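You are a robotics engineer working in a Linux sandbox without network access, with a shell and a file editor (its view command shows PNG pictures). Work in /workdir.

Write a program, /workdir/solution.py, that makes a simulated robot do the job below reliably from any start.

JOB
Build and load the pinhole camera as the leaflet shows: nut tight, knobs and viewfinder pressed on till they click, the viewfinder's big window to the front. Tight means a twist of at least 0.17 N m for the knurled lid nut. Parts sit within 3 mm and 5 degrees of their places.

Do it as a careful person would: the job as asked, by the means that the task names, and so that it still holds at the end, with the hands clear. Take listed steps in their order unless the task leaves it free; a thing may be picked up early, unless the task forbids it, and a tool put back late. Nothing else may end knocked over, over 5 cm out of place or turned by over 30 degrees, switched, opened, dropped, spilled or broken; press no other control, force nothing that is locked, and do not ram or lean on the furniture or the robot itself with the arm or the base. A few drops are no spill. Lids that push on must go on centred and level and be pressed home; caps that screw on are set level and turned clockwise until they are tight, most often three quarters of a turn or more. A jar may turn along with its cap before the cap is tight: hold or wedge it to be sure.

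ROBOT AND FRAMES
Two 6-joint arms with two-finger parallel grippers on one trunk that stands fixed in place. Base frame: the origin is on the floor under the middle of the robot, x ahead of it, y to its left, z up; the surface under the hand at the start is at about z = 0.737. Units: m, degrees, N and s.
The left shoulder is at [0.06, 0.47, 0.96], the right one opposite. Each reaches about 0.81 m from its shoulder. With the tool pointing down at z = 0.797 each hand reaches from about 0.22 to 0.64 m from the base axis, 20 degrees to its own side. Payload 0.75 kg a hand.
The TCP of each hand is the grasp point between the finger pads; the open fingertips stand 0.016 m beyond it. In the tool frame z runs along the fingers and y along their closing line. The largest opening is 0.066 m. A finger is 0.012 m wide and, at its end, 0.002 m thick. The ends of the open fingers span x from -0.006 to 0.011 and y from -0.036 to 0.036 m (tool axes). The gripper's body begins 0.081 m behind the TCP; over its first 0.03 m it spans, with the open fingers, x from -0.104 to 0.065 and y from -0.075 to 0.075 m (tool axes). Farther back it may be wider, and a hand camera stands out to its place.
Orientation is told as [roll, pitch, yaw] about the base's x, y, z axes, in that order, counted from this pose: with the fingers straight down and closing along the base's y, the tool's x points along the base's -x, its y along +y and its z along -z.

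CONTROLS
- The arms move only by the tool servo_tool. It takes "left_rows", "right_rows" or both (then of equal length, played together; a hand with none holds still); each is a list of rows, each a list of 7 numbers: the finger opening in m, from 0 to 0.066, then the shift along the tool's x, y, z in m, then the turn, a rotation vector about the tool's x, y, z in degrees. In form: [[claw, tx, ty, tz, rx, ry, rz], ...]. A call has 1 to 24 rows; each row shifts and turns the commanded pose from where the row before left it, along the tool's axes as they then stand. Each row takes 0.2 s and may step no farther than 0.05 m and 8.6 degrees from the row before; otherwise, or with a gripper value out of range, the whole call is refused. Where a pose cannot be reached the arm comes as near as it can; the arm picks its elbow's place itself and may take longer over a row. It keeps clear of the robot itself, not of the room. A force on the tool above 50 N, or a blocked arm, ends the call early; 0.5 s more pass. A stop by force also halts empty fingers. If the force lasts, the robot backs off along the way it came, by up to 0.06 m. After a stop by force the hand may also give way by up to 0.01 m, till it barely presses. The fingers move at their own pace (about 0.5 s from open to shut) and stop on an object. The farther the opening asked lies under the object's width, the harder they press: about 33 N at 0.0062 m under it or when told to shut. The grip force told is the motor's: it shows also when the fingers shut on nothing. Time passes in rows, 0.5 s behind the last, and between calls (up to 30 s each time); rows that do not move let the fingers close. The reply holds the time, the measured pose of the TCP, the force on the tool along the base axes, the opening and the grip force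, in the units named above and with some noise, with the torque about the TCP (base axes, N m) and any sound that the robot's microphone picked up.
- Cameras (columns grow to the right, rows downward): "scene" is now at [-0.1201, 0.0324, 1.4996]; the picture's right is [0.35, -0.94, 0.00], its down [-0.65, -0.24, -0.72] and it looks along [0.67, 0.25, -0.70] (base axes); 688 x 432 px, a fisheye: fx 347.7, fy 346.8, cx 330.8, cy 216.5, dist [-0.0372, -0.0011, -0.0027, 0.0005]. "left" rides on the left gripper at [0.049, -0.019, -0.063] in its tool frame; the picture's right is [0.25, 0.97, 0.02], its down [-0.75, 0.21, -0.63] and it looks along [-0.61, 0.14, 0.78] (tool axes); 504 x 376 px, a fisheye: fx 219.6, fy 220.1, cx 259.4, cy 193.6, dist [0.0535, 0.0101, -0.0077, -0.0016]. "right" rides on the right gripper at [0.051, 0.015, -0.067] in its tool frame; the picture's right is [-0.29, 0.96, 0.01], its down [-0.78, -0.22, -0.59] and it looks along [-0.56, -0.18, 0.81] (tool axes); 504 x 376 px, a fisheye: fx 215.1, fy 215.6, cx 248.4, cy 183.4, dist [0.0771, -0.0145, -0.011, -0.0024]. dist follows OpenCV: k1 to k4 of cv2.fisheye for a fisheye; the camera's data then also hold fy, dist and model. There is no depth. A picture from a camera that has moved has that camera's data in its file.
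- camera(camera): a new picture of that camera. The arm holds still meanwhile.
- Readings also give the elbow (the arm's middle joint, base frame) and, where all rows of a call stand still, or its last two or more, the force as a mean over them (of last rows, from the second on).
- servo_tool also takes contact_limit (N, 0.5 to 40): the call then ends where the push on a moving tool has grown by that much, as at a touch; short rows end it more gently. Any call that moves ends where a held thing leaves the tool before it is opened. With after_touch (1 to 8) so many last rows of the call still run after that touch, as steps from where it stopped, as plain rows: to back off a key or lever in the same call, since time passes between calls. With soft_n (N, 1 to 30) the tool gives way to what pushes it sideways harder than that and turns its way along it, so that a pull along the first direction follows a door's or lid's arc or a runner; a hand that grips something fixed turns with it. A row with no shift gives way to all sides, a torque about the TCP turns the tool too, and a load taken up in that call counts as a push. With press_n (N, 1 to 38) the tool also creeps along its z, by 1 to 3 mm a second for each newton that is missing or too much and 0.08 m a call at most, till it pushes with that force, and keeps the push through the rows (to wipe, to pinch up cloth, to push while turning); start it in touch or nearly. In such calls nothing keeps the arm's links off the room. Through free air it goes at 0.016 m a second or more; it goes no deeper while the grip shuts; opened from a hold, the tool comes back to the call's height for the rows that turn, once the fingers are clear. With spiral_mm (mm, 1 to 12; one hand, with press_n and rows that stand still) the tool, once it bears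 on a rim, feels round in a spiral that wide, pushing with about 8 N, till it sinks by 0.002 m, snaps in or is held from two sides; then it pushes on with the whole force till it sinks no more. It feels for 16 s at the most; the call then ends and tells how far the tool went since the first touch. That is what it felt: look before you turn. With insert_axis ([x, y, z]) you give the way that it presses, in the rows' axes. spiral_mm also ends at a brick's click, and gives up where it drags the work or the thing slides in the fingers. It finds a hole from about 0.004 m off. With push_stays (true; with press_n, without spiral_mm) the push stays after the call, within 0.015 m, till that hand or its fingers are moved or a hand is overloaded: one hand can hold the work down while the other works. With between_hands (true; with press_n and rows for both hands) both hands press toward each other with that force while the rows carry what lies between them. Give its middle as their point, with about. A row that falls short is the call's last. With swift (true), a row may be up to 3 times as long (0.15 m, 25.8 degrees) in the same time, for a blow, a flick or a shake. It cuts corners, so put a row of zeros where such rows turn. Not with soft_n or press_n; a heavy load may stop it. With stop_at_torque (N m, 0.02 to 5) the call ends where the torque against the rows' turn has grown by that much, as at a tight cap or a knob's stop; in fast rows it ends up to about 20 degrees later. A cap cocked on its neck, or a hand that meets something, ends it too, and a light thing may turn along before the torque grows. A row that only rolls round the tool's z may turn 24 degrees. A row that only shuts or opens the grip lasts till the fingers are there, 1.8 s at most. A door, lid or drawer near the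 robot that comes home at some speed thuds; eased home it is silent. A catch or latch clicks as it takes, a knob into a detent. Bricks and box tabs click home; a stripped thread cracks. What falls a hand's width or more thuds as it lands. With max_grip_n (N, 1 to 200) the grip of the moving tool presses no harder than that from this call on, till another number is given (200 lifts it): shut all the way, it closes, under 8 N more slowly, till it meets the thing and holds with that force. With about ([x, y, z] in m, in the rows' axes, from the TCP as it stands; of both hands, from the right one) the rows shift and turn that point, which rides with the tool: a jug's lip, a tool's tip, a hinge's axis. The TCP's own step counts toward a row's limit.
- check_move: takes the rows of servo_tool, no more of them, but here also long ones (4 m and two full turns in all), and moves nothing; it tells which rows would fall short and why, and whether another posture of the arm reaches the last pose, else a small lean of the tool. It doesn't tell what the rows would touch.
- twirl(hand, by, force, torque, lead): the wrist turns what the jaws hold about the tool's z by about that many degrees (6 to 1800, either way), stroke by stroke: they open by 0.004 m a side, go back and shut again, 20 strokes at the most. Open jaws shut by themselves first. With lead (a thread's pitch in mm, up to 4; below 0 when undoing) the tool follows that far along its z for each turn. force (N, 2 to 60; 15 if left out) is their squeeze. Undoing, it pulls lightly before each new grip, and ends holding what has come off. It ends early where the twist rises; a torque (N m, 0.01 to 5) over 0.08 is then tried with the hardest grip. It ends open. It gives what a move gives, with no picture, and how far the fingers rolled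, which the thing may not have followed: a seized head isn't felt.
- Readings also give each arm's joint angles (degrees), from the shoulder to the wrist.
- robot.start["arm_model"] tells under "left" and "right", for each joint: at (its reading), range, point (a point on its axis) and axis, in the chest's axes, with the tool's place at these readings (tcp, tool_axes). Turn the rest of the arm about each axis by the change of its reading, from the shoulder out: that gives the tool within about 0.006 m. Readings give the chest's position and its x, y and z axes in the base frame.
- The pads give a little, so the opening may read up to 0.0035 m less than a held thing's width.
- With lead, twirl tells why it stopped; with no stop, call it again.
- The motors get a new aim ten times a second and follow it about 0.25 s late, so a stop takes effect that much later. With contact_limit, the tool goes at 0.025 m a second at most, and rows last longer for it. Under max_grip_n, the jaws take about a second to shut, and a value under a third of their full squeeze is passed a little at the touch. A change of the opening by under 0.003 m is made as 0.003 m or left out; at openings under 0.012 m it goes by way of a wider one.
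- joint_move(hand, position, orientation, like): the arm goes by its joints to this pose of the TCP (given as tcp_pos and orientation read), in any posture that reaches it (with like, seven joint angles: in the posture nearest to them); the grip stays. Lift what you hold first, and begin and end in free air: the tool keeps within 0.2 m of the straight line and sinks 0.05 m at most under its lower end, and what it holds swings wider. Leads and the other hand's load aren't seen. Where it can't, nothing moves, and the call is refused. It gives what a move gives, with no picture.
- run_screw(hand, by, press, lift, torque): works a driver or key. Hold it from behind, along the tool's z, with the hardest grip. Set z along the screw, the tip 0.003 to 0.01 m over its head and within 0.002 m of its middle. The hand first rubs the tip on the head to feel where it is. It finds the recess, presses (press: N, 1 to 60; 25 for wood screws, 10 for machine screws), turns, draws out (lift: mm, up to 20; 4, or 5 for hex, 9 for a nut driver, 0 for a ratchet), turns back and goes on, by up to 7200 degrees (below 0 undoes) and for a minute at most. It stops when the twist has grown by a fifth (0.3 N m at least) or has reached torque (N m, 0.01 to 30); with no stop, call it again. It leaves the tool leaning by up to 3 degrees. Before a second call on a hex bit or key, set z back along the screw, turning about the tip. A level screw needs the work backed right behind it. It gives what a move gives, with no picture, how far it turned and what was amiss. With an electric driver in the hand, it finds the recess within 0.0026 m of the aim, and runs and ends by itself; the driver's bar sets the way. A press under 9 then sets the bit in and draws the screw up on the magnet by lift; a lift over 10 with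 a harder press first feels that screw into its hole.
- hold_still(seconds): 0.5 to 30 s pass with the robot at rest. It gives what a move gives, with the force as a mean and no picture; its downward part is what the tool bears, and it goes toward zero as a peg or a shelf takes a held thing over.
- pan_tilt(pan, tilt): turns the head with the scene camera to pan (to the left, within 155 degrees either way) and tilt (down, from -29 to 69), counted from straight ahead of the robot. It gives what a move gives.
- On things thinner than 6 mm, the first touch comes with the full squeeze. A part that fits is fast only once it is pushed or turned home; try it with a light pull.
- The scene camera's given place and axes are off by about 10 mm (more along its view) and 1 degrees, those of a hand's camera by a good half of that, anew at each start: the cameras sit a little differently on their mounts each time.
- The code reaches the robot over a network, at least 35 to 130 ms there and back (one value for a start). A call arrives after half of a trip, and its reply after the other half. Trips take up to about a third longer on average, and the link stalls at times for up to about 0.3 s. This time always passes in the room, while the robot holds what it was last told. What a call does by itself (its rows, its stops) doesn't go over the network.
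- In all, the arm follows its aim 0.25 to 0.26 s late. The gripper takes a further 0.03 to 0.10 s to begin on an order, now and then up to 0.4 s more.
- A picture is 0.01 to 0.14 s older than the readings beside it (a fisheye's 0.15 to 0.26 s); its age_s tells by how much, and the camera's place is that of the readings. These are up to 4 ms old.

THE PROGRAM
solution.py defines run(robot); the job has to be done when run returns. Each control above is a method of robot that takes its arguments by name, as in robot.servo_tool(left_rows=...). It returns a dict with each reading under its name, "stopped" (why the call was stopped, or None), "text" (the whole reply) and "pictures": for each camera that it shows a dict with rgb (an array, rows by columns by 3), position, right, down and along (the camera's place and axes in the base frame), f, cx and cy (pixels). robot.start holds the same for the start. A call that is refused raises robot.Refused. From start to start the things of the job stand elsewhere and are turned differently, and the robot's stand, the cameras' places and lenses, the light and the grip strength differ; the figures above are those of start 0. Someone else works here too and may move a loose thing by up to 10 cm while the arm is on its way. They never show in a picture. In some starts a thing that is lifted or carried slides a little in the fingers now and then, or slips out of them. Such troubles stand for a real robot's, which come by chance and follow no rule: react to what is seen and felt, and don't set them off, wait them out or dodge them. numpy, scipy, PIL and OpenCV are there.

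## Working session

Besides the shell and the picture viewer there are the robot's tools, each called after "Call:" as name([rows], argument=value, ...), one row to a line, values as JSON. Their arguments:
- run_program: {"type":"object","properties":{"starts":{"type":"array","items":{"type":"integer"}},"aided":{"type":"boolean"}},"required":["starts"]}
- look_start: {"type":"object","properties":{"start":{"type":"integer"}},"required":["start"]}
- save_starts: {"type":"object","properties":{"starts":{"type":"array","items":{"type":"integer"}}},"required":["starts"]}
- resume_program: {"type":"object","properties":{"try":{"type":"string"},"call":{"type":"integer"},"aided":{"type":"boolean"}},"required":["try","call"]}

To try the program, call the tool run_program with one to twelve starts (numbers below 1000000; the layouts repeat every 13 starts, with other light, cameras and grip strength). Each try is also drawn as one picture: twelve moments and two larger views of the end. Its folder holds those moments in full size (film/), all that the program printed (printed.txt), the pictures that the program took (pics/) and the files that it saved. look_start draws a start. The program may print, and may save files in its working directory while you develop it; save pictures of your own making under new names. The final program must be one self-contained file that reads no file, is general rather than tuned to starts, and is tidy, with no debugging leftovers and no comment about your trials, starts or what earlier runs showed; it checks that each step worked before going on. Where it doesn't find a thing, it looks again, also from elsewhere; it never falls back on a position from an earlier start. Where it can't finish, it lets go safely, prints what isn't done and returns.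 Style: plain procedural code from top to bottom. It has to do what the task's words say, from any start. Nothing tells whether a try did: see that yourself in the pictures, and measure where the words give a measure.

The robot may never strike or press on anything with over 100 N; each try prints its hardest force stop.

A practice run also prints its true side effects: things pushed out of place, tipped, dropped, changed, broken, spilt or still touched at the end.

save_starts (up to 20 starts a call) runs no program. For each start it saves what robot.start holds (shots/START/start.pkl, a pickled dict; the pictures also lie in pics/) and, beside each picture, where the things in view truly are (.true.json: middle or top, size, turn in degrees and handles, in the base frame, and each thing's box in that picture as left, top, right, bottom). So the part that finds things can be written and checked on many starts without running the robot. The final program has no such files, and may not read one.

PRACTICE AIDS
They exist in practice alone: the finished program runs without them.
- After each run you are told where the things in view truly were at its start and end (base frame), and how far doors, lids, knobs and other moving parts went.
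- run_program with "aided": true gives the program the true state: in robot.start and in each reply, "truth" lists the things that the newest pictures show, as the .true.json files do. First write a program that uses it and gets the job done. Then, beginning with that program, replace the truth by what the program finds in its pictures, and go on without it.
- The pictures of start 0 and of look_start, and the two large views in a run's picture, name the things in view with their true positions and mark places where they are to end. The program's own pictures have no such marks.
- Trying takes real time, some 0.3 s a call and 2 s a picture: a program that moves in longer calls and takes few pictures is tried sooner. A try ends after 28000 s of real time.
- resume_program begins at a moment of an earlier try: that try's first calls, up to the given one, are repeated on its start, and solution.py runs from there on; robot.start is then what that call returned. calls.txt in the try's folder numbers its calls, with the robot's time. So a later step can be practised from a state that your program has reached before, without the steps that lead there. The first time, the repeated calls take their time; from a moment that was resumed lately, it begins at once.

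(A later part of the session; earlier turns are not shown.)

Call:
run_program(starts=[0,1,2,3,4,7,8,11], aided=true)

```text
start 0: the program ran to its end; ended at 1705 s after 851 calls; force stops 0; side effects: none; picture: runs/026_start0/film.png
truly, at the start (base frame, m): pinhole camera body middle [0.385, 0.053, 0.786], turned 62.0 degrees; film roll middle [0.633, 0.232, 0.77], turned 52.0 degrees; empty spool middle [0.454, 0.02, 0.77], turned 8.0 degrees; frame mask middle [0.57, 0.324, 0.775], turned 119.0 degrees; pinhole plate middle [0.53, 0.303, 0.775], turned -61.0 degrees; shutter slide middle [0.485, 0.278, 0.778], turned -63.0 degrees; camera lid middle [0.697, -0.274, 0.745], turned -51.0 degrees; knurled lid nut middle [0.667, -0.105, 0.743], turned 87.0 degrees; winding knob middle [0.644, -0.127, 0.752], turned -47.0 degrees; winding knob middle [0.521, -0.343, 0.752], turned -71.0 degrees; viewfinder middle [0.562, 0.194, 0.748], turned -72.0 degrees; slide holder middle [0.529, 0.302, 0.746], turned -61.0 degrees; knob holder middle [0.569, -0.25, 0.747], turned 91.0 degrees
truly, at the end (base frame, m): pinhole camera body middle [0.329, 0.002, 0.786], turned -78.0 degrees; shutter slide middle [0.299, -0.005, 0.795], turned -78.0 degrees; camera lid middle [0.333, 0.002, 0.821], turned -78.0 degrees; knurled lid nut middle [0.609, -0.039, 0.748], turned 35.0 degrees; winding knob middle [0.644, -0.127, 0.752], turned -47.0 degrees; winding knob middle [0.521, -0.343, 0.752], turned -71.0 degrees; viewfinder middle [0.562, 0.194, 0.748], turned -72.0 degrees; knob holder middle [0.569, -0.25, 0.747], turned 91.0 degrees; camera leaflet middle [0.886, 0.003, 0.861], turned -82.0 degrees; slide holder middle [0.529, 0.302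, 0.746], turned -61.0 degrees

start 1: the program ran to its end; ended at 2237 s after 1167 calls; force stops 0; side effects: none; picture: runs/026_start1/film.png
truly, at the start (base frame, m): pinhole camera body middle [0.374, 0.069, 0.785], turned -111.0 degrees; film roll middle [0.61, 0.034, 0.771], turned -104.0 degrees; empty spool middle [0.424, -0.004, 0.771], turned 93.0 degrees; frame mask middle [0.632, 0.28, 0.776], turned 83.0 degrees; pinhole plate middle [0.586, 0.286, 0.776], turned -97.0 degrees; shutter slide middle [0.542, 0.292, 0.778], turned -98.0 degrees; camera lid middle [0.652, -0.403, 0.747], turned -11.0 degrees; winding knob middle [0.577, -0.236, 0.758], turned 46.0 degrees; winding knob middle [0.569, -0.28, 0.758], turned 76.0 degrees; viewfinder middle [0.578, 0.203, 0.75], turned -105.0 degrees; slide holder middle [0.588, 0.286, 0.748], turned -97.0 degrees; knob holder middle [0.573, -0.258, 0.749], turned -100.0 degrees
truly, at the end (base frame, m): pinhole camera body middle [0.321, -0.008, 0.785], turned -75.0 degrees; shutter slide middle [0.293, -0.015, 0.794], turned -75.0 degrees; camera lid middle [0.325, -0.007, 0.819], turned -75.0 degrees; knurled lid nut middle [0.322, -0.007, 0.826], turned -108.0 degrees; winding knob middle [0.345, -0.06, 0.82], turned -151.0 degrees; winding knob middle [0.316, 0.049, 0.82], turned 56.0 degrees; viewfinder middle [0.317, 0.021, 0.83], turned -75.0 degrees
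The camera is built and loaded.

start 2: the program ran to its end; ended at 2094 s after 1107 calls; force stops 0; side effects: none; picture: runs/026_start2/film.png
truly, at the start (base frame, m): pinhole camera body middle [0.434, -0.195, 0.797], turned -56.0 degrees; film roll middle [0.557, 0.422, 0.782], turned -116.0 degrees; empty spool middle [0.488, 0.138, 0.782], turned 10.0 degrees; frame mask middle [0.472, 0.257, 0.787], turned 89.0 degrees; pinhole plate middle [0.424, 0.257, 0.787], turned -91.0 degrees; shutter slide middle [0.376, 0.258, 0.789], turned -91.0 degrees; camera lid middle [0.661, -0.184, 0.756], turned -74.0 degrees; knurled lid nut middle [0.581, -0.075, 0.755], turned -113.0 degrees; winding knob middle [0.402, -0.042, 0.764], turned 165.0 degrees; winding knob middle [0.563, -0.215, 0.768], turned -94.0 degrees; viewfinder middle [0.554, 0.18, 0.76], turned 40.0 degrees; knob holder middle [0.557, -0.192, 0.758], turned -75.0 degrees; slide holder middle [0.426, 0.257, 0.757], turned -91.0 degrees
truly, at the end (base frame, m): pinhole camera body middle [0.331, 0.004, 0.797], turned -77.0 degrees; shutter slide middle [0.302, -0.003, 0.806], turned -77.0 degrees; camera lid middle [0.335, 0.005, 0.833], turned -77.0 degrees; knurled lid nut middle [0.333, 0.004, 0.84], turned -123.0 degrees; winding knob middle [0.328, 0.064, 0.834], turned -53.0 degrees; winding knob middle [0.355, -0.051, 0.834], turned -62.0 degrees; viewfinder middle [0.328, 0.035, 0.845], turned -76.0 degrees
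The camera is built and loaded.

start 3: the program ran to its end; ended at 1956 s after 1010 calls; force stops 4, the hardest at 50 N; side effects: none; picture: runs/026_start3/film.png
truly, at the start (base frame, m): pinhole camera body middle [0.583, 0.104, 0.795], turned 177.0 degrees; film roll middle [0.395, -0.006, 0.78], turned 176.0 degrees; empty spool middle [0.568, -0.056, 0.78], turned 156.0 degrees; frame mask middle [0.445, 0.289, 0.785], turned 93.0 degrees; pinhole plate middle [0.4, 0.286, 0.785], turned -87.0 degrees; shutter slide middle [0.354, 0.283, 0.787], turned -87.0 degrees; camera lid middle [0.381, -0.195, 0.756], turned -69.0 degrees; knurled lid nut middle [0.544, -0.017, 0.755], turned 89.0 degrees; winding knob middle [0.548, -0.222, 0.763], turned -127.0 degrees; winding knob middle [0.642, -0.202, 0.767], turned 179.0 degrees; viewfinder middle [0.523, 0.192, 0.76], turned -165.0 degrees; knob holder middle [0.627, -0.185, 0.758], turned -48.0 degrees; slide holder middle [0.401, 0.286, 0.757], turned -87.0 degrees
truly, at the end (base frame, m): pinhole camera body middle [0.317, 0.01, 0.795], turned -76.0 degrees; shutter slide middle [0.289, 0.003, 0.804], turned -76.0 degrees; camera lid middle [0.321, 0.012, 0.829], turned -76.0 degrees; knurled lid nut middle [0.319, 0.011, 0.836], turned 124.0 degrees; winding knob middle [0.313, 0.068, 0.83], turned 86.0 degrees; winding knob middle [0.34, -0.042, 0.83], turned -147.0 degrees; viewfinder middle [0.314, 0.04, 0.84], turned -76.0 degrees; slide holder middle [0.401, 0.286, 0.757], turned -87.0 degrees
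The camera is built and loaded.

start 4: the program ran to its end; ended at 642 s after 271 calls; force stops 0; side effects: none; picture: runs/026_start4/film.png
truly, at the start (base frame, m): pinhole camera body middle [0.552, 0.106, 0.792], turned -47.0 degrees; film roll middle [0.471, -0.213, 0.776], turned -53.0 degrees; empty spool middle [0.405, -0.029, 0.776], turned -118.0 degrees; frame mask middle [0.605, 0.432, 0.782], turned 113.0 degrees; pinhole plate middle [0.563, 0.414, 0.782], turned -67.0 degrees; shutter slide middle [0.523, 0.398, 0.784], turned 113.0 degrees; camera lid middle [0.329, 0.08, 0.751], turned -117.0 degrees; knurled lid nut middle [0.579, -0.029, 0.75], turned -20.0 degrees; winding knob middle [0.497, -0.149, 0.758], turned -138.0 degrees; winding knob middle [0.444, -0.16, 0.763], turned -132.0 degrees; viewfinder middle [0.459, 0.237, 0.755], turned 22.0 degrees; knob holder middle [0.442, -0.137, 0.753], turned -85.0 degrees; slide holder middle [0.562, 0.414, 0.752], turned -67.0 degrees
truly, at the end (base frame, m): pinhole camera body middle [0.597, 0.144, 0.778], turned -66.0 degrees; film roll middle [0.471, -0.213, 0.776], turned -53.0 degrees; empty spool middle [0.405, -0.029, 0.776], turned -118.0 degrees; frame mask middle [0.605, 0.432, 0.782], turned 113.0 degrees; pinhole plate middle [0.563, 0.414, 0.782], turned -67.0 degrees; shutter slide middle [0.523, 0.398, 0.784], turned 113.0 degrees; camera lid middle [0.383, 0.187, 0.751], turned -87.0 degrees; knurled lid nut middle [0.579, -0.029, 0.75], turned -20.0 degrees; winding knob middle [0.497, -0.149, 0.758], turned -138.0 degrees; winding knob middle [0.444, -0.16, 0.763], turned -132.0 degrees; viewfinder middle [0.459, 0.237, 0.755], turned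 22.0 degrees

start 7: the program ran to its end; ended at 1269 s after 595 calls; force stops 2, the hardest at 50 N; side effects: pin nut is still touched; picture: runs/026_start7/film.png
truly, at the start (base frame, m): pinhole camera body middle [0.572, 0.003, 0.791], turned -166.0 degrees; film roll middle [0.487, -0.278, 0.775], turned 73.0 degrees; empty spool middle [0.665, 0.129, 0.775], turned -80.0 degrees; frame mask middle [0.546, 0.324, 0.781], turned 91.0 degrees; pinhole plate middle [0.498, 0.323, 0.781], turned -89.0 degrees; shutter slide middle [0.449, 0.322, 0.783], turned -89.0 degrees; camera lid middle [0.384, -0.082, 0.75], turned -163.0 degrees; knurled lid nut middle [0.56, -0.112, 0.749], turned -178.0 degrees; winding knob middle [0.55, -0.193, 0.762], turned 73.0 degrees; winding knob middle [0.561, -0.239, 0.762], turned 167.0 degrees; viewfinder middle [0.483, 0.234, 0.754], turned 164.0 degrees; slide holder middle [0.499, 0.323, 0.751], turned -89.0 degrees; knob holder middle [0.556, -0.216, 0.752], turned -76.0 degrees
truly, at the end (base frame, m): pinhole camera body middle [0.32, 0.003, 0.791], turned -75.0 degrees; empty spool middle [0.346, -0.051, 0.782], turned -152.0 degrees; shutter slide middle [0.29, -0.005, 0.8], turned -75.0 degrees; camera lid middle [0.323, 0.004, 0.827], turned -75.0 degrees; knurled lid nut middle [0.351, -0.018, 0.852], turned 124.0 degrees; viewfinder middle [0.483, 0.234, 0.754], turned 164.0 degrees; knob holder middle [0.556, -0.216, 0.752], turned -76.0 degrees; slide holder middle [0.501, 0.323, 0.751], turned -89.0 degrees

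start 8: the program ran to its end; ended at 2828 s after 1433 calls; force stops 0; side effects: pin finder is still touched; picture: runs/026_start8/film.png
truly, at the start (base frame, m): pinhole camera body middle [0.595, 0.101, 0.776], turned -89.0 degrees; film roll middle [0.563, 0.274, 0.762], turned 139.0 degrees; empty spool middle [0.529, 0.353, 0.762], turned -170.0 degrees; frame mask middle [0.474, 0.384, 0.767], turned 82.0 degrees; pinhole plate middle [0.429, 0.39, 0.767], turned -98.0 degrees; shutter slide middle [0.385, 0.396, 0.769], turned -98.0 degrees; camera lid middle [0.556, -0.261, 0.738], turned -21.0 degrees; knurled lid nut middle [0.455, 0.027, 0.737], turned -101.0 degrees; winding knob middle [0.595, -0.115, 0.745], turned 1.0 degrees; winding knob middle [0.401, -0.204, 0.749], turned -11.0 degrees; viewfinder middle [0.657, 0.237, 0.741], turned 150.0 degrees; knob holder middle [0.41, -0.184, 0.74], turned -114.0 degrees; slide holder middle [0.43, 0.39, 0.739], turned -98.0 degrees
truly, at the end (base frame, m): pinhole camera body middle [0.331, 0.024, 0.776], turned -79.0 degrees; shutter slide middle [0.303, 0.018, 0.785], turned -79.0 degrees; camera lid middle [0.335, 0.026, 0.81], turned -79.0 degrees; knurled lid nut middle [0.332, 0.025, 0.816], turned 27.0 degrees; winding knob middle [0.33, 0.081, 0.811], turned 55.0 degrees; winding knob middle [0.351, -0.028, 0.811], turned 9.0 degrees; viewfinder middle [0.317, 0.034, 0.841], turned -71.0 degrees; knob holder middle [0.411, -0.184, 0.74], turned -114.0 degrees; slide holder middle [0.43, 0.39, 0.739], turned -98.0 degrees

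start 11: the program ran to its end; ended at 2225 s after 1084 calls; force stops 0; side effects: none; picture: runs/026_start11/film.png
truly, at the start (base frame, m): pinhole camera body middle [0.435, -0.299, 0.786], turned 92.0 degrees; film roll middle [0.381, 0.046, 0.771], turned -98.0 degrees; empty spool middle [0.517, -0.105, 0.771], turned -12.0 degrees; frame mask middle [0.559, 0.206, 0.776], turned 90.0 degrees; pinhole plate middle [0.513, 0.207, 0.776], turned -90.0 degrees; shutter slide middle [0.468, 0.207, 0.778], turned -92.0 degrees; camera lid middle [0.755, -0.321, 0.747], turned 21.0 degrees; knurled lid nut middle [0.664, -0.168, 0.746], turned -51.0 degrees; winding knob middle [0.528, -0.286, 0.754], turned -49.0 degrees; winding knob middle [0.509, -0.385, 0.758], turned 170.0 degrees; viewfinder middle [0.614, 0.104, 0.751], turned -10.0 degrees; slide holder middle [0.515, 0.207, 0.748], turned -90.0 degrees
truly, at the end (base frame, m): pinhole camera body middle [0.322, 0.005, 0.786], turned -77.0 degrees; shutter slide middle [0.294, -0.002, 0.795], turned -77.0 degrees; camera lid middle [0.326, 0.005, 0.82], turned -77.0 degrees; knurled lid nut middle [0.323, 0.005, 0.827], turned -67.0 degrees; winding knob middle [0.319, 0.062, 0.821], turned 119.0 degrees; winding knob middle [0.344, -0.048, 0.823], turned -149.0 degrees; viewfinder middle [0.614, 0.104, 0.751], turned -10.0 degrees; slide holder middle [0.516, 0.206, 0.748], turned -90.0 degrees; camera leaflet middle [0.851, -0.007, 0.883], turned -81.0 degrees
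```

```bash
cd /workdir && ./s 026
```

```text
0: survey@151[shutter] [WRONG slide holder 23 mm 0 deg WRONG plate 74 mm 81 deg WRONG mask 40 mm 84 deg] move:to@151 forget:mask@198 survey@223[WRONG plate 74 mm 81 deg] fse MASK@276 forget:plate@276 survey@304 fse PLATE@351 fse SHUTTER@417 fseee STRAINED:left@569 FILM@586 fse SPOOL@654 move:lid@654 fsee LID@783 move:nut@783 801LEFT STRAINED:right@802 LOST:nut@802 survey@828 forget:nut@828 survey@851 END@851 | 
1: survey@122 move:to@122 fse MASK@247 f STRAINED:left@257 STRAINED:left@258 f LOST:plate@271 survey@293 fsee PLATE@394 fse SHUTTER@461 fsee FILM@558 fse SPOOL@614 fse LID@669 fse NUT@714 ///// TIGHT:T,z1.16 fsee KNOB@1060 fse KNOB@1116 fse FINDER@1165 END@1167 | The camera is built and loaded
2: survey@85[WRONG finder 5 mm -18 deg] move:second@85 move:to@104 117LEFT STRAINED:right@118 LOST:body@118 survey@141[WRONG finder 5 mm -18 deg] move:to@141 fse MASK@236 fse PLATE@285 fse SHUTTER@350 fse STRAINED:left@402 FILM@418 fse STRAINED:left@472 SPOOL@487 move:lid@487 fse LID@563 move:nut@563 fse NUT@625 ///// TIGHT:T,z0.62 fs meeting:0.549@887 se KNOB@930 fseee KNOB@1029 fse FINDER@1104 END@1107 | The camera is built and loaded
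3: survey@84 move:film@84 move:to@104 117FORCE STRAINED:left@118 119FORCE STRAINED:left@120 121FORCE STRAINED:left@122 123FORCE STRAINED:left@124 move:to@130 forget:body@135 survey@158 move:to@158 fse MASK@248 fse PLATE@305 fse SHUTTER@363 fse STRAINED:right@409 FILM@423 fse SPOOL@478 fse LID@521 move:nut@521 fse NUT@586 ///// TIGHT:T,z0.8 fs meeting:0.579@851 se KNOB@901 fse KNOB@953 fse FINDER@1008 END@1010 | The camera is built and loaded
4: survey@84[ ] move:lid@84 move:to@101 120LEFT STRAINED:left@121 LOST:body@121 survey@161[body] [ ] survey@200[body] [ ] survey@236[body] [ ] survey@271[body] [ ] END@271 | 
7: survey@82 move:lid@82 move:to@102 129FORCE STRAINED:right@130 131FORCE STRAINED:right@132 move:to@138 fse MASK@243 fse PLATE@314 fse SHUTTER@378 fse FILM@441 ffse SPOOL@525 fse LID@573 fs STRAINED:right@586 s STRAINED:right@587 s STRAINED:right@588 s STRAINED:right@589 s STRAINED:right@590 s STRAINED:right@591 s STRAINED:right@592 s STRAINED:right@593 s STRAINED:right@594 s STRAINED:right@595 s END@595 | 
8: survey@93 move:to@93 fse MASK@187 fse PLATE@240 fse SHUTTER@307 fse FILM@372 fse SPOOL@499 fse LID@547 fse NUT@596 ////// TIGHT:T,z0.28 fs meeting:0.731@912 se KNOB@957 fsee KNOB@1026 ffse STRAINED:left@1088 ee STRAINED:left@1147 se STRAINED:left@1258 STRAINED:left@1260 STRAINED:left@1262 1264{'right hand out of reach, approached as far as the arm can': 'row 3 (row 3: the 1265{'the left forearm leant on something, up to 4 N': ''} STRAINED:right@1265 1266{'right hand out of reach, approached as far as the arm can': 'row 2 (row 2: the STRAINED:right@1267 1268{'right hand out of reach, approached as far as the arm can': 'row 2 (row 2: the STRAINED:right@1269 1270{'right hand out of reach, approached as far as the arm can': 'row 2 (row 2: the STRAINED:right@1271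 1272{'right hand out of reach, approached as far as the arm can': 'row 2 (row 2: the STRAINED:right@1273 s 1274{'left hand out of reach, approached as far as the arm can': 'row 1 (row 1: the  STRAINED:left@1275 fssssss END@1433 | 
11: survey@89 move:film@89 move:to@109 fse MASK@215 fse PLATE@278 fse SHUTTER@340 f forget:film@347 survey@368 fse STRAINED:left@406 FILM@418 fse SPOOL@479 move:lid@479 fse LID@543 move:nut@543 fse NUT@605 ///// TIGHT:T,z0.92 fs meeting:0.589@847 se KNOB@902 fse survey@995[second knob] survey@1041[second knob] survey@1084[second knob] END@1084 | 
```

```bash
cd /workdir && cat src/m_main.py src/k_fasten.py src/j_seat.py
```

```text
# ---------------------------------------------------------------- the job

def choose_work_spot(job):
    """Where to build the camera: between the arms, and off the holders, which have to stay where they are."""
    holders = np.vstack([np.zeros((1, 4))] + [part_skin(job, name, job["places"][name]) for name in NESTS if name in job["places"]])
    for x, y in sorted(np.mgrid[0:0.13:0.02, -0.1:0.11:0.02].reshape(2, -1).T, key=length):
        job["work_spot"] = shift(0.33 + x, y, job["table"]) @ turn(Z * -75 * DEG)
        if not at_work_spot(job, holders):
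            break


def bring_body(job):
    """Clear the work spot and stand the body on it, turning it in stages if need be. Gives whether it is there."""
    for attempt in range(16):
        if "body" in missing(job) or attempt and len(missing(job)) > job["not_found"]:
            survey(job)
        if "body" in missing(job):
            continue
        choose_work_spot(job)
        off = gap(job["places"]["body"], job["work_spot"])
        in_the_way = [name for name, pose in job["places"].items() if name in SEATS and at_work_spot(job, part_skin(job, name, pose))]
        plans = [(name, plan) for name in in_the_way for plan in [plan_grasp(job, name)] if plan]
        note("bring body", in_the_way, off / UNITS)
        if plans:
            move_part(job, *plans[0], plans[0][1]["hand"])
        elif length(off[:2]) < 0.02 and abs(off[5]) < 8 * DEG:
            return True
        else:
            goals = [shift(ahead * X) @ spun(job["work_spot"], yaw * DEG) for ahead in (0, 0.06, 0.12) for yaw in (0, 45, -45, 180, 135, -135, 90, -90)]
            move_to(job, "body", [goal for goal in goals if not crowded(job, "body", goal)])
        for hand in HANDS:
            free_hand(job, hand)
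    return False


def get_ready(job):
    """Calibrate on the body, find all parts and bring the body between the arms."""
    for hand in HANDS:
        park(job, hand)
    if not any(spot_body(job, pan) and study_body(job, FIRST_LOOKS) for pan in (0, 12, -12)):
        return False
    survey(job)
    return bring_body(job) and any(study_body(job, CLOSE_LOOKS) for _ in range(3))


def is_upright(job, name):
    up = job["places"][name][2, 2]
    return (abs(up) if name == "nut" else up) > 0.9


def suits(job, hand, name):
    """Whether a part's seat lies about as near to one arm as to the other, or nearer."""
    seat = apply(job["places"]["body"], np.array(SEATS[name][0]) * job["scale"] * MM)
    return length(seat - SHOULDER[hand]) < length(seat - SHOULDER[OTHER[hand]]) + 0.03


def fetch(job, name):
    """Take the next step toward holding a part in a grip that suits its seat."""
    plan = plan_grasp(job, name, lambda hand, grasp: seating_cost(job, hand, name, grasp))
    if not plan and (holder_of(job, name) or not is_upright(job, name)):
        takes = {hand: top_grasps(job, OTHER[hand], name) for hand in HANDS}
        plan = plan_grasp(job, name, lambda hand, grasp: 0 if plan_meeting(job, hand, name, grasp, takes[hand])[0] < np.inf else np.inf)
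    if plan:
        note("fetch", name, plan["hand"], float(plan["cost"]), lean_of(job["places"][name] @ plan["pose"]) / DEG)
        return pick(job, name, plan)
    plan = not holder_of(job, name) and plan_grasp(job, name)
    if not plan:
        return forget(job, name)
    fitter = plan["hand"] if is_upright(job, name) else OTHER[plan["hand"]]
    return move_part(job, name, plan, plan["hand"] if suits(job, fitter, name) else OTHER[plan["hand"]])


def assign_knobs(job):
    """The knobs are alike: give one that must be passed across, to turn it over, the seat on the taking hand's side."""
    if all(name in job["places"] for name in KNOBS):
        lying = [name for name in KNOBS if not is_upright(job, name)]
        if len(lying) == 1 and suits(job, nearest_hand(job["places"][lying[0]][:3, 3]), lying[0]):
            job["places"].update(zip(KNOBS, [job["places"][name] for name in KNOBS[::-1]]))


def seat_part(job, hand):
    """Bring the held part home, or to the other hand if this grip doesn't suit. Gives whether it is home."""
    name = job[hand]["holds"]
    _, seat, drop = best_seating(job, hand, name, grasp_of(job, hand), 5 * DEG)
    note("seat", name, hand, seat is not None, drop)
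    if seat is None:
        if not hand_over(job, hand):
            free_hand(job, hand)
        return False
    if not enter(job, hand, seat):
        return False
    if name in DROPPED_IN:
        return drop_in(job, hand, seat, drop)
    return press_on(job, hand, seat) if name in PRESSED_ON else lay_on(job, hand, seat, (6 if name == "nut" else 3.3) * MM)


def fit_part(job, name):
    """Find a part, take it and fit it, going back a step where one fails. Gives whether it is fitted."""
    assign_knobs(job)
    for _ in range(16):
        for hand in HANDS:
            if job[hand]["holds"] and not still_holds(job, hand):
                free_hand(job, hand)
        holding = [hand for hand in HANDS if job[hand]["holds"] == name]
        if not holding and name not in job["places"]:
            survey(job)
        elif not holding:
            fetch(job, name)
        elif seat_part(job, holding[0]):
            job["fitted"].append(name)
            set_scale(job, job["scale"])
            update_place(job, [snap(job, holding[0])], "body")
            note("FITTED", name, rel_truth(job, name))
            return True
    return False


def run(robot):
    job = new_job(robot)
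    to_do = [f"fit the {name}" for name in SEATS]
    to_do.insert(to_do.index("fit the nut") + 1, "tighten the nut")
    try:
        for name in SEATS if get_ready(job) else ():
            if not fit_part(job, name):
                break
            to_do.remove(f"fit the {name}")
            if name == "nut":
                if not any(tighten_nut(job) for _ in range(3)):
                    break
                to_do.remove("tighten the nut")
    except robot.Refused as refusal:
        print("The robot refused a move:", refusal)
    for hand in HANDS:
        free_hand(job, hand)
    for hand in HANDS * 2:
        park(job, hand)
    print("Not done: " + ", ".join(to_do) + "." if to_do else "The camera is built and loaded.")
# ---------------------------------------------------------------- the nut and the parts that click on

NUT_TORQUE = 0.2                # N m beyond the wrist's friction, in three readings running: the 0.17 asked for and a margin
NUT_OPENING = 0.034


def reach_to(job, hand, goal, within=1.5 * MM):
    """Move the fingertips straight to a pose at any lean, correcting the miss a few times. Gives whether they got near."""
    glide(job, hand, goal, 0.006)
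    for _ in range(8):
        miss = gap(tool_pose(job, hand) @ shift(PAD), goal @ shift(PAD))
        if length(miss[:3]) < within:
            break
        slopes = arm_jacobian(hand, job[hand]["q"] + job[hand]["offsets"], PAD) * np.repeat([1, 0.05], 3)[:, None]
        step = np.linalg.solve(slopes.T @ slopes + np.diag([9e-3, 2e-2, 3e-3, 1e-4, 1e-4, 1e-5]), slopes.T @ (miss * np.repeat([1, 0.05], 3)))
        drive(job, hand, [job[hand]["q"] + step], joints=np.abs(step) * np.linalg.norm(slopes, axis=0) > 0.4 * within)
    note("  reach", miss / UNITS)
    return length(apply(goal, PAD) - apply(tool_pose(job, hand), PAD)) < 2.5 * within


def steady_body(job, hand):
    """Take hold of the body's nearer end, from the side. Gives whether the hand has it."""
    body, size = job["places"]["body"], job["scale"] * MM
    end = np.sign(apply(inv(body), SHOULDER[hand])[0])
    for lean, spin in [(lean, spin) for spin in (180, 0) for lean in (65, 58, 50, 44)]:
        grasp = shift(np.array([62 * end, 0, 48]) * size) @ tool_axes(heading(-end * X), lean * DEG, spin * DEG) @ shift(-PAD)
        outside = angles_for(job, hand, body @ grasp @ shift(-0.04 * Z))
        if angles_for(job, hand, body @ grasp) is None or outside is None or arm_clearance(job, hand, outside) < 5 * MM:
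            continue
        if travel(job, hand, outside):
            update_place(job, [snap(job, hand)], "body")
            reach_to(job, hand, job["places"]["body"] @ grasp @ shift(-0.022 * Z))
            reach_to(job, hand, job["places"]["body"] @ grasp, 2.5 * MM)
            set_claw(job, hand, 0)
            pause(job, hand, 2)
            note("  steady", lean, spin, job[hand]["width"] / MM)
            return abs(job[hand]["width"] - 55 * size) < 4 * MM
    return False


def leave_body(job, hand):
    if job[hand]["claw"] == 0:
        set_claw(job, hand, OPEN)
        glide(job, hand, tool_pose(job, hand) @ shift(-0.045 * Z), 0.006)


def twist(job, hand):
    """The torque with which the wrist turns the tool clockwise: the lesser of its reading and of what the joint's lag tells."""
    arm = job[hand]
    by_lag = SIDE[hand] * (arm["aim_q"] - arm["lead"] - arm["q"])[5] * STIFFNESS[5]
    return float(min(-tool_pose(job, hand)[:3, 2] @ job["reading"][hand + "_ft_torque"], by_lag))


def roll(job, hand, angle):
    """Turn the tool clockwise about the middle of its pads, with the wrist alone."""
    arm = job[hand]
    q, step = arm["aim_q"] + arm["offsets"], np.eye(6)[5] * SIDE[hand] * angle
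    drift = apply(arm_pose(hand, q), PAD) - apply(arm_pose(hand, q + step), PAD)
    step[3:5] = np.linalg.lstsq(arm_jacobian(hand, q + step, PAD)[:2, 3:5], drift[:2], rcond=0.1)[0]
    return send(job, hand, [arm["aim_q"] + step] * 2)


def free_roll(job, hand, way):
    """How far the tool can be rolled one way before it meets its limit or the other arm."""
    least = min(10 * MM, arms_apart(job, hand, job[hand]["q"]) - 2 * MM)
    for angle in np.arange(10, 350, 10) * DEG:
        turned = job[hand]["q"] + np.eye(6)[5] * SIDE[hand] * way * angle
        if turned[5] * SIDE[hand] * way > HIGHEST[5] or arms_apart(job, hand, turned) < least:
            break
    return angle - 10 * DEG


def has_nut(job, hand):
    return abs(job[hand]["width"] - 20.5 * MM * job["scale"]) < 2.8 * MM


def grip_nut(job, hand, level):
    """Roll the open hand back and take a new grip on the nut, with the fingertips at a height. Gives whether it has it."""
    roll(job, hand, -free_roll(job, hand, -1))
    pause(job, hand, 2)
    update_place(job, [snap(job, hand)], "body", 2)
    stud = apply(job["places"]["body"], np.array(SEATS["nut"][0]) * job["scale"] * MM)
    goal = shift(*stud[:2], level) @ tool_axes(heading(-tool_pose(job, hand)[:, 0]), 0, 0) @ shift(-PAD)
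    settle(job, hand, goal, PAD, 0.9 * MM, 0, 1.2 * MM, 14)
    height, miss, _ = landing(job, hand, goal, PAD)
    note("  nut grip", height / MM, miss[:2] / MM)
    if abs(height) < 2.2 * MM and length(miss[:2]) < 2.5 * MM:
        relax(job, hand)
        set_claw(job, hand, 0)
        pause(job, hand, 2)
    return has_nut(job, hand)


def turn_nut(job, hand, idle):
    """Turn the held nut clockwise till the twist rises or the wrist is at its end. Gives the angle, and the lasting twist."""
    room, turned, twists = free_roll(job, hand, 1), 0.0, [0.0] * 4
    while turned < room and has_nut(job, hand) and min(twists[-3:]) < 1.3 * NUT_TORQUE and min(twists[-5:]) < NUT_TORQUE:
        step = (1 if twists[-1] > 1.3 * NUT_TORQUE else 3 if twists[-1] > 0.5 * NUT_TORQUE or len(twists) < 6 else 9) * DEG
        if not roll(job, hand, min(step, room - turned + DEG)):
            break
        turned += step
        twists.append(twist(job, hand) - idle)
    note("  stroke", idle, turned / DEG, np.round(twists[-7:], 2) * 100, max(twists), job[hand]["width"] / MM)
    return turned, float(ndimage.minimum_filter(twists, 3, mode="constant").max())


def screw_down(job, hand):
    """From around the nut, screw it down stroke by stroke till two grips running find it tight. Gives whether they did."""
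    rub_free = 4.8 * MM
    sink(job, hand, 12 * MM)
    level = apply(tool_pose(job, hand), PAD)[2] + rub_free
    note("  lid felt", apply(inv(job["places"]["body"]) @ tool_pose(job, hand), PAD)[2] / MM - (TOP + LID) * job["scale"])
    sink(job, hand, -rub_free)
    roll(job, hand, -min(40 * DEG, free_roll(job, hand, -1)))
    idle = float(np.clip(np.mean([twist(job, hand) * roll(job, hand, 3 * DEG) for _ in range(10)][2:]), 0, 0.1))
    found_tight = 0
    for _ in range(14):
        if grip_nut(job, hand, level):
            turned, lasting = turn_nut(job, hand, idle)
            found_tight = found_tight * (turned < 45 * DEG) + (lasting > NUT_TORQUE)
        relax(job, hand)
        lost = job[hand]["width"] < 0.012
        set_claw(job, hand, NUT_OPENING)
        if lost or found_tight == 2:
            break
    return found_tight == 2


def tighten_nut(job):
    """Hold the body with one hand and screw the nut down with the other. Gives whether it is tight."""
    hand, helper = "right", "left"
    on_stud = shift(np.array(SEATS["nut"][0]) * job["scale"] * MM + 6 * MM * Z) @ tool_axes(0, 0, 90 * DEG) @ shift(-PAD)
    park(job, helper)
    views = look_twice(job, hand, angles_for(job, hand, shift(0.03 * Z) @ job["places"]["body"] @ on_stud))
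    if not views or not update_place(job, views, "body"):
        return False
    tight = False
    if steady_body(job, helper) and update_place(job, [snap(job, hand)], "body"):
        set_claw(job, hand, NUT_OPENING)
        tight = come_down(job, hand, job["places"]["body"] @ on_stud) and screw_down(job, hand)
        rise(job, hand, 0.03)
        set_claw(job, hand, OPEN)
    leave_body(job, helper)
    note("TIGHT", tight, rel_truth(job, "nut"))
    return tight


def press(job, hand):
    """Push straight down with the fingertips, harder and harder, till something snaps. Gives whether it did."""
    arm = job[hand]
    start, heard = arm["aim_q"], len(job["sounds"])
    lead = -arm_jacobian(hand, arm["q"] + arm["offsets"], PAD)[2] / STIFFNESS
    for force in range(3, 46, 3):
        went = send(job, hand, [start + lead * force] * 3, 0.006)
        snapped = any(word in sound for sound in job["sounds"][heard:] for word in ("snap", "click"))
        note("   press", force, job["reading"].get(hand + "_mean force"), apply(inv(job["places"]["body"]) @ tool_pose(job, hand), PAD) / MM)
        if snapped or not went or job["reading"][hand + "_mean force"][2] > 41:
            break
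    relax(job, hand)
    return snapped


def press_on(job, hand, seat):
    """Press a knob or the viewfinder that has entered home, and let it go. Gives whether it clicked."""
    rub(job, hand, tool_for(job, hand, seat, 3 * MM), job[hand]["held"][:3, 3], 0.4 * MM, 0)
    snapped = press(job, hand)
    let_go(job, hand)
    return snapped
# ---------------------------------------------------------------- guiding a held part into its seat

def body_in(job, view):
    """The body's pose as one view shows it, or None."""
    body = job["places"]["body"]
    found = refit(job, [view], "body", body, freedom(body, (3, 3, 2), (0.5, 0.5, 2), TOP * MM * Z))
    return found["pose"] if found["share"] > SEEN and found["count"] * found["share"] > 70 else None


def sight(job, hand, point):
    """Measure how the held part lies against the body, in two pictures that the other hand takes from different sides."""
    arm, other = job[hand], OTHER[hand]
    outward = heading(point - SHOULDER[other])
    now = heading(point - apply(tool_pose(job, other), job[other]["mount"][:3, 3]))
    bearings = sorted((outward + SIDE[other] * side * DEG for side in (-10, 70)), key=lambda bearing: abs(wrap(bearing - now)))
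    views = [snap(job, hand)] if arm["width"] > 0.012 else []
    views += [look_at(job, other, point, 0.15, 30 * DEG, bearing, ("body",), 0.016) for bearing in bearings]
    bodies = [view and body_in(job, view) for view in views]
    if sum(body is not None for body in bodies) < 2:
        note("  sight: too few views")
        return False
    before = job["places"]["body"]
    shifts = [(gap(before, body), 10 if view["camera"] == hand else 1) for view, body in zip(views, bodies) if body is not None]
    job["places"]["body"] = moved(before, sum(step * weight for step, weight in shifts) / sum(weight for _, weight in shifts))
    views = [{**view, "pose": job["places"]["body"] @ inv(body) @ view["pose"]} for view, body in zip(views, bodies) if body is not None]
    tool = tool_pose(job, hand)
    steps = freedom(tool @ arm["held"], (2, 2, 2), (2.5, 3, 1), apply(inv(arm["held"]), PAD), tool[:3, :3])
    found = refit(job, views, arm["holds"], tool @ arm["held"], steps, 0.65, 16)
    note("  sight", len(views), found["share"], gap(arm["held"], inv(tool) @ found["pose"]) / UNITS, "body", (gap(before, job["places"]["body"]) / UNITS)[[0, 1, 5]])
    if found["share"] > SEEN:
        arm["held"] = inv(tool) @ found["pose"]
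    return found["share"] > SEEN


def tool_for(job, hand, seat, height):
    """The tool pose that holds the part at a height over its seat."""
    return job["places"]["body"] @ shift(height * Z) @ seat @ inv(job[hand]["held"])


def rub(job, hand, goal, point, spread, depth):
    """Bear lightly on what is under a point of the tool and rub about till it has sunk by a depth. Gives whether it has."""
    sink(job, hand, landing(job, hand, goal, point)[0] + depth + 2.3 * MM)
    for attempt in range(11):
        height, miss, slopes = landing(job, hand, goal, point)
        note("   rub", height / MM, (miss / UNITS)[[0, 1, 5]], job[hand]["torques"][1])
        if height < -depth or attempt == 10:
            return height < -depth
        step = wrist_step(slopes, miss + job["dice"].uniform(-1.7, 1.7, 6) * spread * (1 + attempt / 10) * (1, 1, 0, 0, 0, 20))
        step += np.sign(step) * job["dice"].uniform(0.1 * DEG, 0.35 * DEG, 6)
        step[1] = -(height + depth + 2.3 * MM + 0.2 * MM * attempt) / slopes[2, 1]
        drive(job, hand, [job[hand]["q"] + step], joints=step != 0, free=False)


def feel_in(job, hand, goal, point, spread):
    """Land the held part on the mouth of its seat a few times till it drops in. Gives whether it did."""
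    for _ in range(3):
        settle(job, hand, moved(goal, job["dice"].normal(size=6) * spread * (0.5, 0.5, 0, 0, 0, 5)), point, 0.5 * MM, 6 * MM, 3 * MM, 12)
        note("   hover", landing(job, hand, goal, point)[0] / MM, landing(job, hand, goal, point)[1] / UNITS)
        if rub(job, hand, goal, point, spread, 2.2 * MM):
            return True
        sink(job, hand, landing(job, hand, goal, point)[0] - 6 * MM)
    return False


def off_seat(job, hand, seat):
    """The step from its seat to where the held part is, in the body's axes."""
    return gap(seat, inv(job["places"]["body"]) @ tool_pose(job, hand) @ job[hand]["held"])


def enter(job, hand, seat):
    """Carry the held part to its seat and get its foot in. Gives whether it is seen to be in."""
    arm, name = job[hand], job[hand]["holds"]
    entries = np.array(SEATS[name][1]) * job["scale"] * MM
    mouth = apply(job["places"]["body"], seat[:3, 3] + (entries[0] + 0.008) * Z)
    if not travel(job, hand, angles_for(job, hand, tool_for(job, hand, seat, entries[0] + 0.014), 5 * DEG)):
        return False
    for attempt in range(4):
        if not still_holds(job, hand):
            break
        settle(job, hand, tool_for(job, hand, seat, entries[0]), arm["held"][:3, 3], 3 * MM, 11 * MM, 4 * MM)
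        if not sight(job, hand, mouth):
            continue
        settle(job, hand, tool_for(job, hand, seat, entries[0]), arm["held"][:3, 3], 2 * MM, 10 * MM, 4 * MM)
        if all(feel_in(job, hand, tool_for(job, hand, seat, entry), arm["held"][:3, 3], (0.3 + 0.25 * attempt) * MM) for entry in entries):
            sink(job, hand, off_seat(job, hand, seat)[2] - entries[-1] + 7 * MM)
            sight(job, hand, mouth)
            off = off_seat(job, hand, seat)
            note("  entered", off / UNITS, entries / MM)
            if length(off[:2]) < 4 * MM and length(off[3:5]) < 5 * DEG and off[2] < entries[-1] - min(3.5 * MM, 0.3 * entries[-1]):
                return True
        rise(job, hand, entries[0] + 0.01 - off_seat(job, hand, seat)[2])
    return False


def lower(job, hand, seat, height):
    """Slide the held part down to a height over its seat, rubbing where it sticks. Gives whether it got there."""
    start = off_seat(job, hand, seat)[2]
    for level in np.linspace(start, height, int(abs(start - height) / 0.011) + 2)[1:]:
        glide(job, hand, tool_for(job, hand, seat, level), 0.003, free=False)
        note("  lower", level / MM, off_seat(job, hand, seat) / UNITS, job[hand]["torques"][1])
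        if off_seat(job, hand, seat)[2] > level + 5 * MM:
            if not rub(job, hand, tool_for(job, hand, seat, level + 5 * MM), job[hand]["held"][:3, 3], 0.5 * MM, 0):
                return False
    return True


def tamp(job, hand, name, tool):
    """Push a part that was let go in its seat down with the fingertips, feeling whether its top lies low enough."""
    top = np.array(SEATS[name][0]) * job["scale"] * MM + job["shapes"][name]["high"] * Z
    aside = 16 * MM * np.sign(apply(inv(job["places"]["body"]), SHOULDER[hand])[0]) * X * (name == "mask")
    goal = shift(apply(job["places"]["body"], top + aside + 2 * MM * Z) - apply(tool, PAD)) @ tool
    goal = shift(5 * MM * np.sin(lean_of(tool)) * Z) @ goal
    set_claw(job, hand, 0 if name in SLIDES else 0.014)
    for _ in range(2):
        glide(job, hand, shift(8 * MM * Z) @ goal, 0.004, free=False)
        settle(job, hand, goal, PAD, MM, 7 * MM, 4 * MM, 6)
        down = rub(job, hand, goal, PAD, MM, 0)
        rise(job, hand, 0.035)
        if down:
            break
    set_claw(job, hand, OPEN)
    return down


def drop_in(job, hand, seat, drop):
    """Lower a slide or a reel that has entered, let it go just over its seat and see that it is down."""
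    arm, name = job[hand], job[hand]["holds"]
    if not lower(job, hand, seat, drop + 2 * MM):
        return False
    tool = tool_for(job, hand, seat, drop)
    if name not in SLIDES:
        settle(job, hand, tool, apply(arm["held"], job["shapes"][name]["high"] * Z), 0.5 * MM, MM, 2 * MM)
    let_go(job, hand, 0.04 - 0.5 * drop)
    update_place(job, [snap(job, hand)], "body")
    return tamp(job, hand, name, tool)


def lay_on(job, hand, seat, height):
    """Let a part that has entered down to less than a height over its seat, and leave it there."""
    if not rub(job, hand, tool_for(job, hand, seat, height), job[hand]["held"][:3, 3], 0.5 * MM, 0):
        return False
    let_go(job, hand)
    return True


UNITS = np.repeat([MM, DEG], 3)
```

```bash
cd /workdir && ./n 026_0 783 851 | cut -c1-260; echo; ./n 026_4 84 165 | cut -c1-260; echo; ./n 026_2 100 145 | cut -c1-260
```

```text
783 place body 0.855 257 [-1.1 0.1 1.8] [0 0.3 -0.3]
783 FITTED lid TRUE off [0.8 -0.3 0.1] yaw 0 tilt 0
783 move nut right 2.16 45 right
788 place nut 0.864 107 [-1.2 -3.6 2.4] [-1 -0.1 -0.3]
797 down -0.224 [-0.9 0.7]
799 closed nut 22.3 23.3 [-0.1 1.8 0]
801 REPLY servo_tool {'stopped in row 6 (right hand)': 'the held thing left the tool; the commanded pose is now the measured one'}
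802 STRAINED right [0.2 0.1 0]
802 LOST nut
828 spot [609 -40] 42.3 ('nut', 0.73, 178, 0.0)
828 survey [] []
828 forget nut None
851 spot [606 -40] 44.9 ('nut', 0.74, 180, -0.0)
851 survey [] []
851 cpu 113

84 way round finder 2
84 survey [] ['WRONG film 12 mm 0 deg' 'WRONG second knob 12 mm 0 deg']
84 bring body ['lid'] [-232.3 -115 0 0 0 -28.1]
84 move lid left 0.319 0.204 left
88 place lid 0.936 426 [0.2 -0.2 0.7] [-0.1 0.2 -0.1]
92 down -0.116 [0.6 0.3]
94 closed lid 58.5 59.8 [0.8 0.5 -0.2]
101 bring body [] [-232.3 -115 0 0 0 -28.1]
101 move to [330 0] -75 ('left', 0.4, 15)
105 place body 0.904 1164 [-0.3 -0.2 0.1] [-0.3 0.2 0]
115 down -0.999 [-0.4 -0.5]
117 closed body 5.3 6.4 [-0.3 -0.6 -0.1]
119 held body 0.901 286 [-1.1 0 -0.3] [0.9 -0.6 3.2]
120 REPLY servo_tool {'stopped in row 6 (left hand)': 'the held thing left the tool; the commanded pose is now the measured one'}
121 STRAINED left [-0.1 0.3 -1.7]
121 LOST body
141 spot [579 161] 124 None
145 spot [762 305] 31.3 None
148 spot [840 -157] 36.6 None
151 spot [675 278] 15.9 None
153 spot [693 194] 77.1 None
156 spot [579 164] 125 None
158 spot [696 191] 72 None
161 spot [753 302] 27.2 None
161 survey ['body'] ['WRONG film 12 mm 0 deg' 'WRONG second knob 12 mm 0 deg']

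104 bring body [] [-102 197.2 0 0 0 -18.6]
104 move to [330 0] -75 ('right', 0.03, 0)
108 place body 0.854 1441 [-0.5 0.3 0.2] [0.2 0.1 0.1]
112 down -0.334 [0.2 0]
114 closed body 5.1 6.38 [-0.6 0.5 -0.4]
116 held body 0.729 540 [-0.2 0.6 -0.2] [-0.2 -0.1 0.2]
117 REPLY servo_tool {'stopped in row 4 (right hand)': 'the held thing left the tool; the commanded pose is now the measured one'}
118 STRAINED right [0.1 -0.1 -0.7]
118 LOST body
141 spot [444 -214] 128 ('body', 0.89, 10142, 1.0)
141 survey [] ['WRONG finder 5 mm -18 deg']
141 bring body [] [-99.9 199.7 -0.3 0 0 -18.7]
141 move to [330 0] -75 ('right', 0.03, 0)
145 place body 0.871 1420 [-0.5 0 -0.1] [0.2 0 0.1]
```

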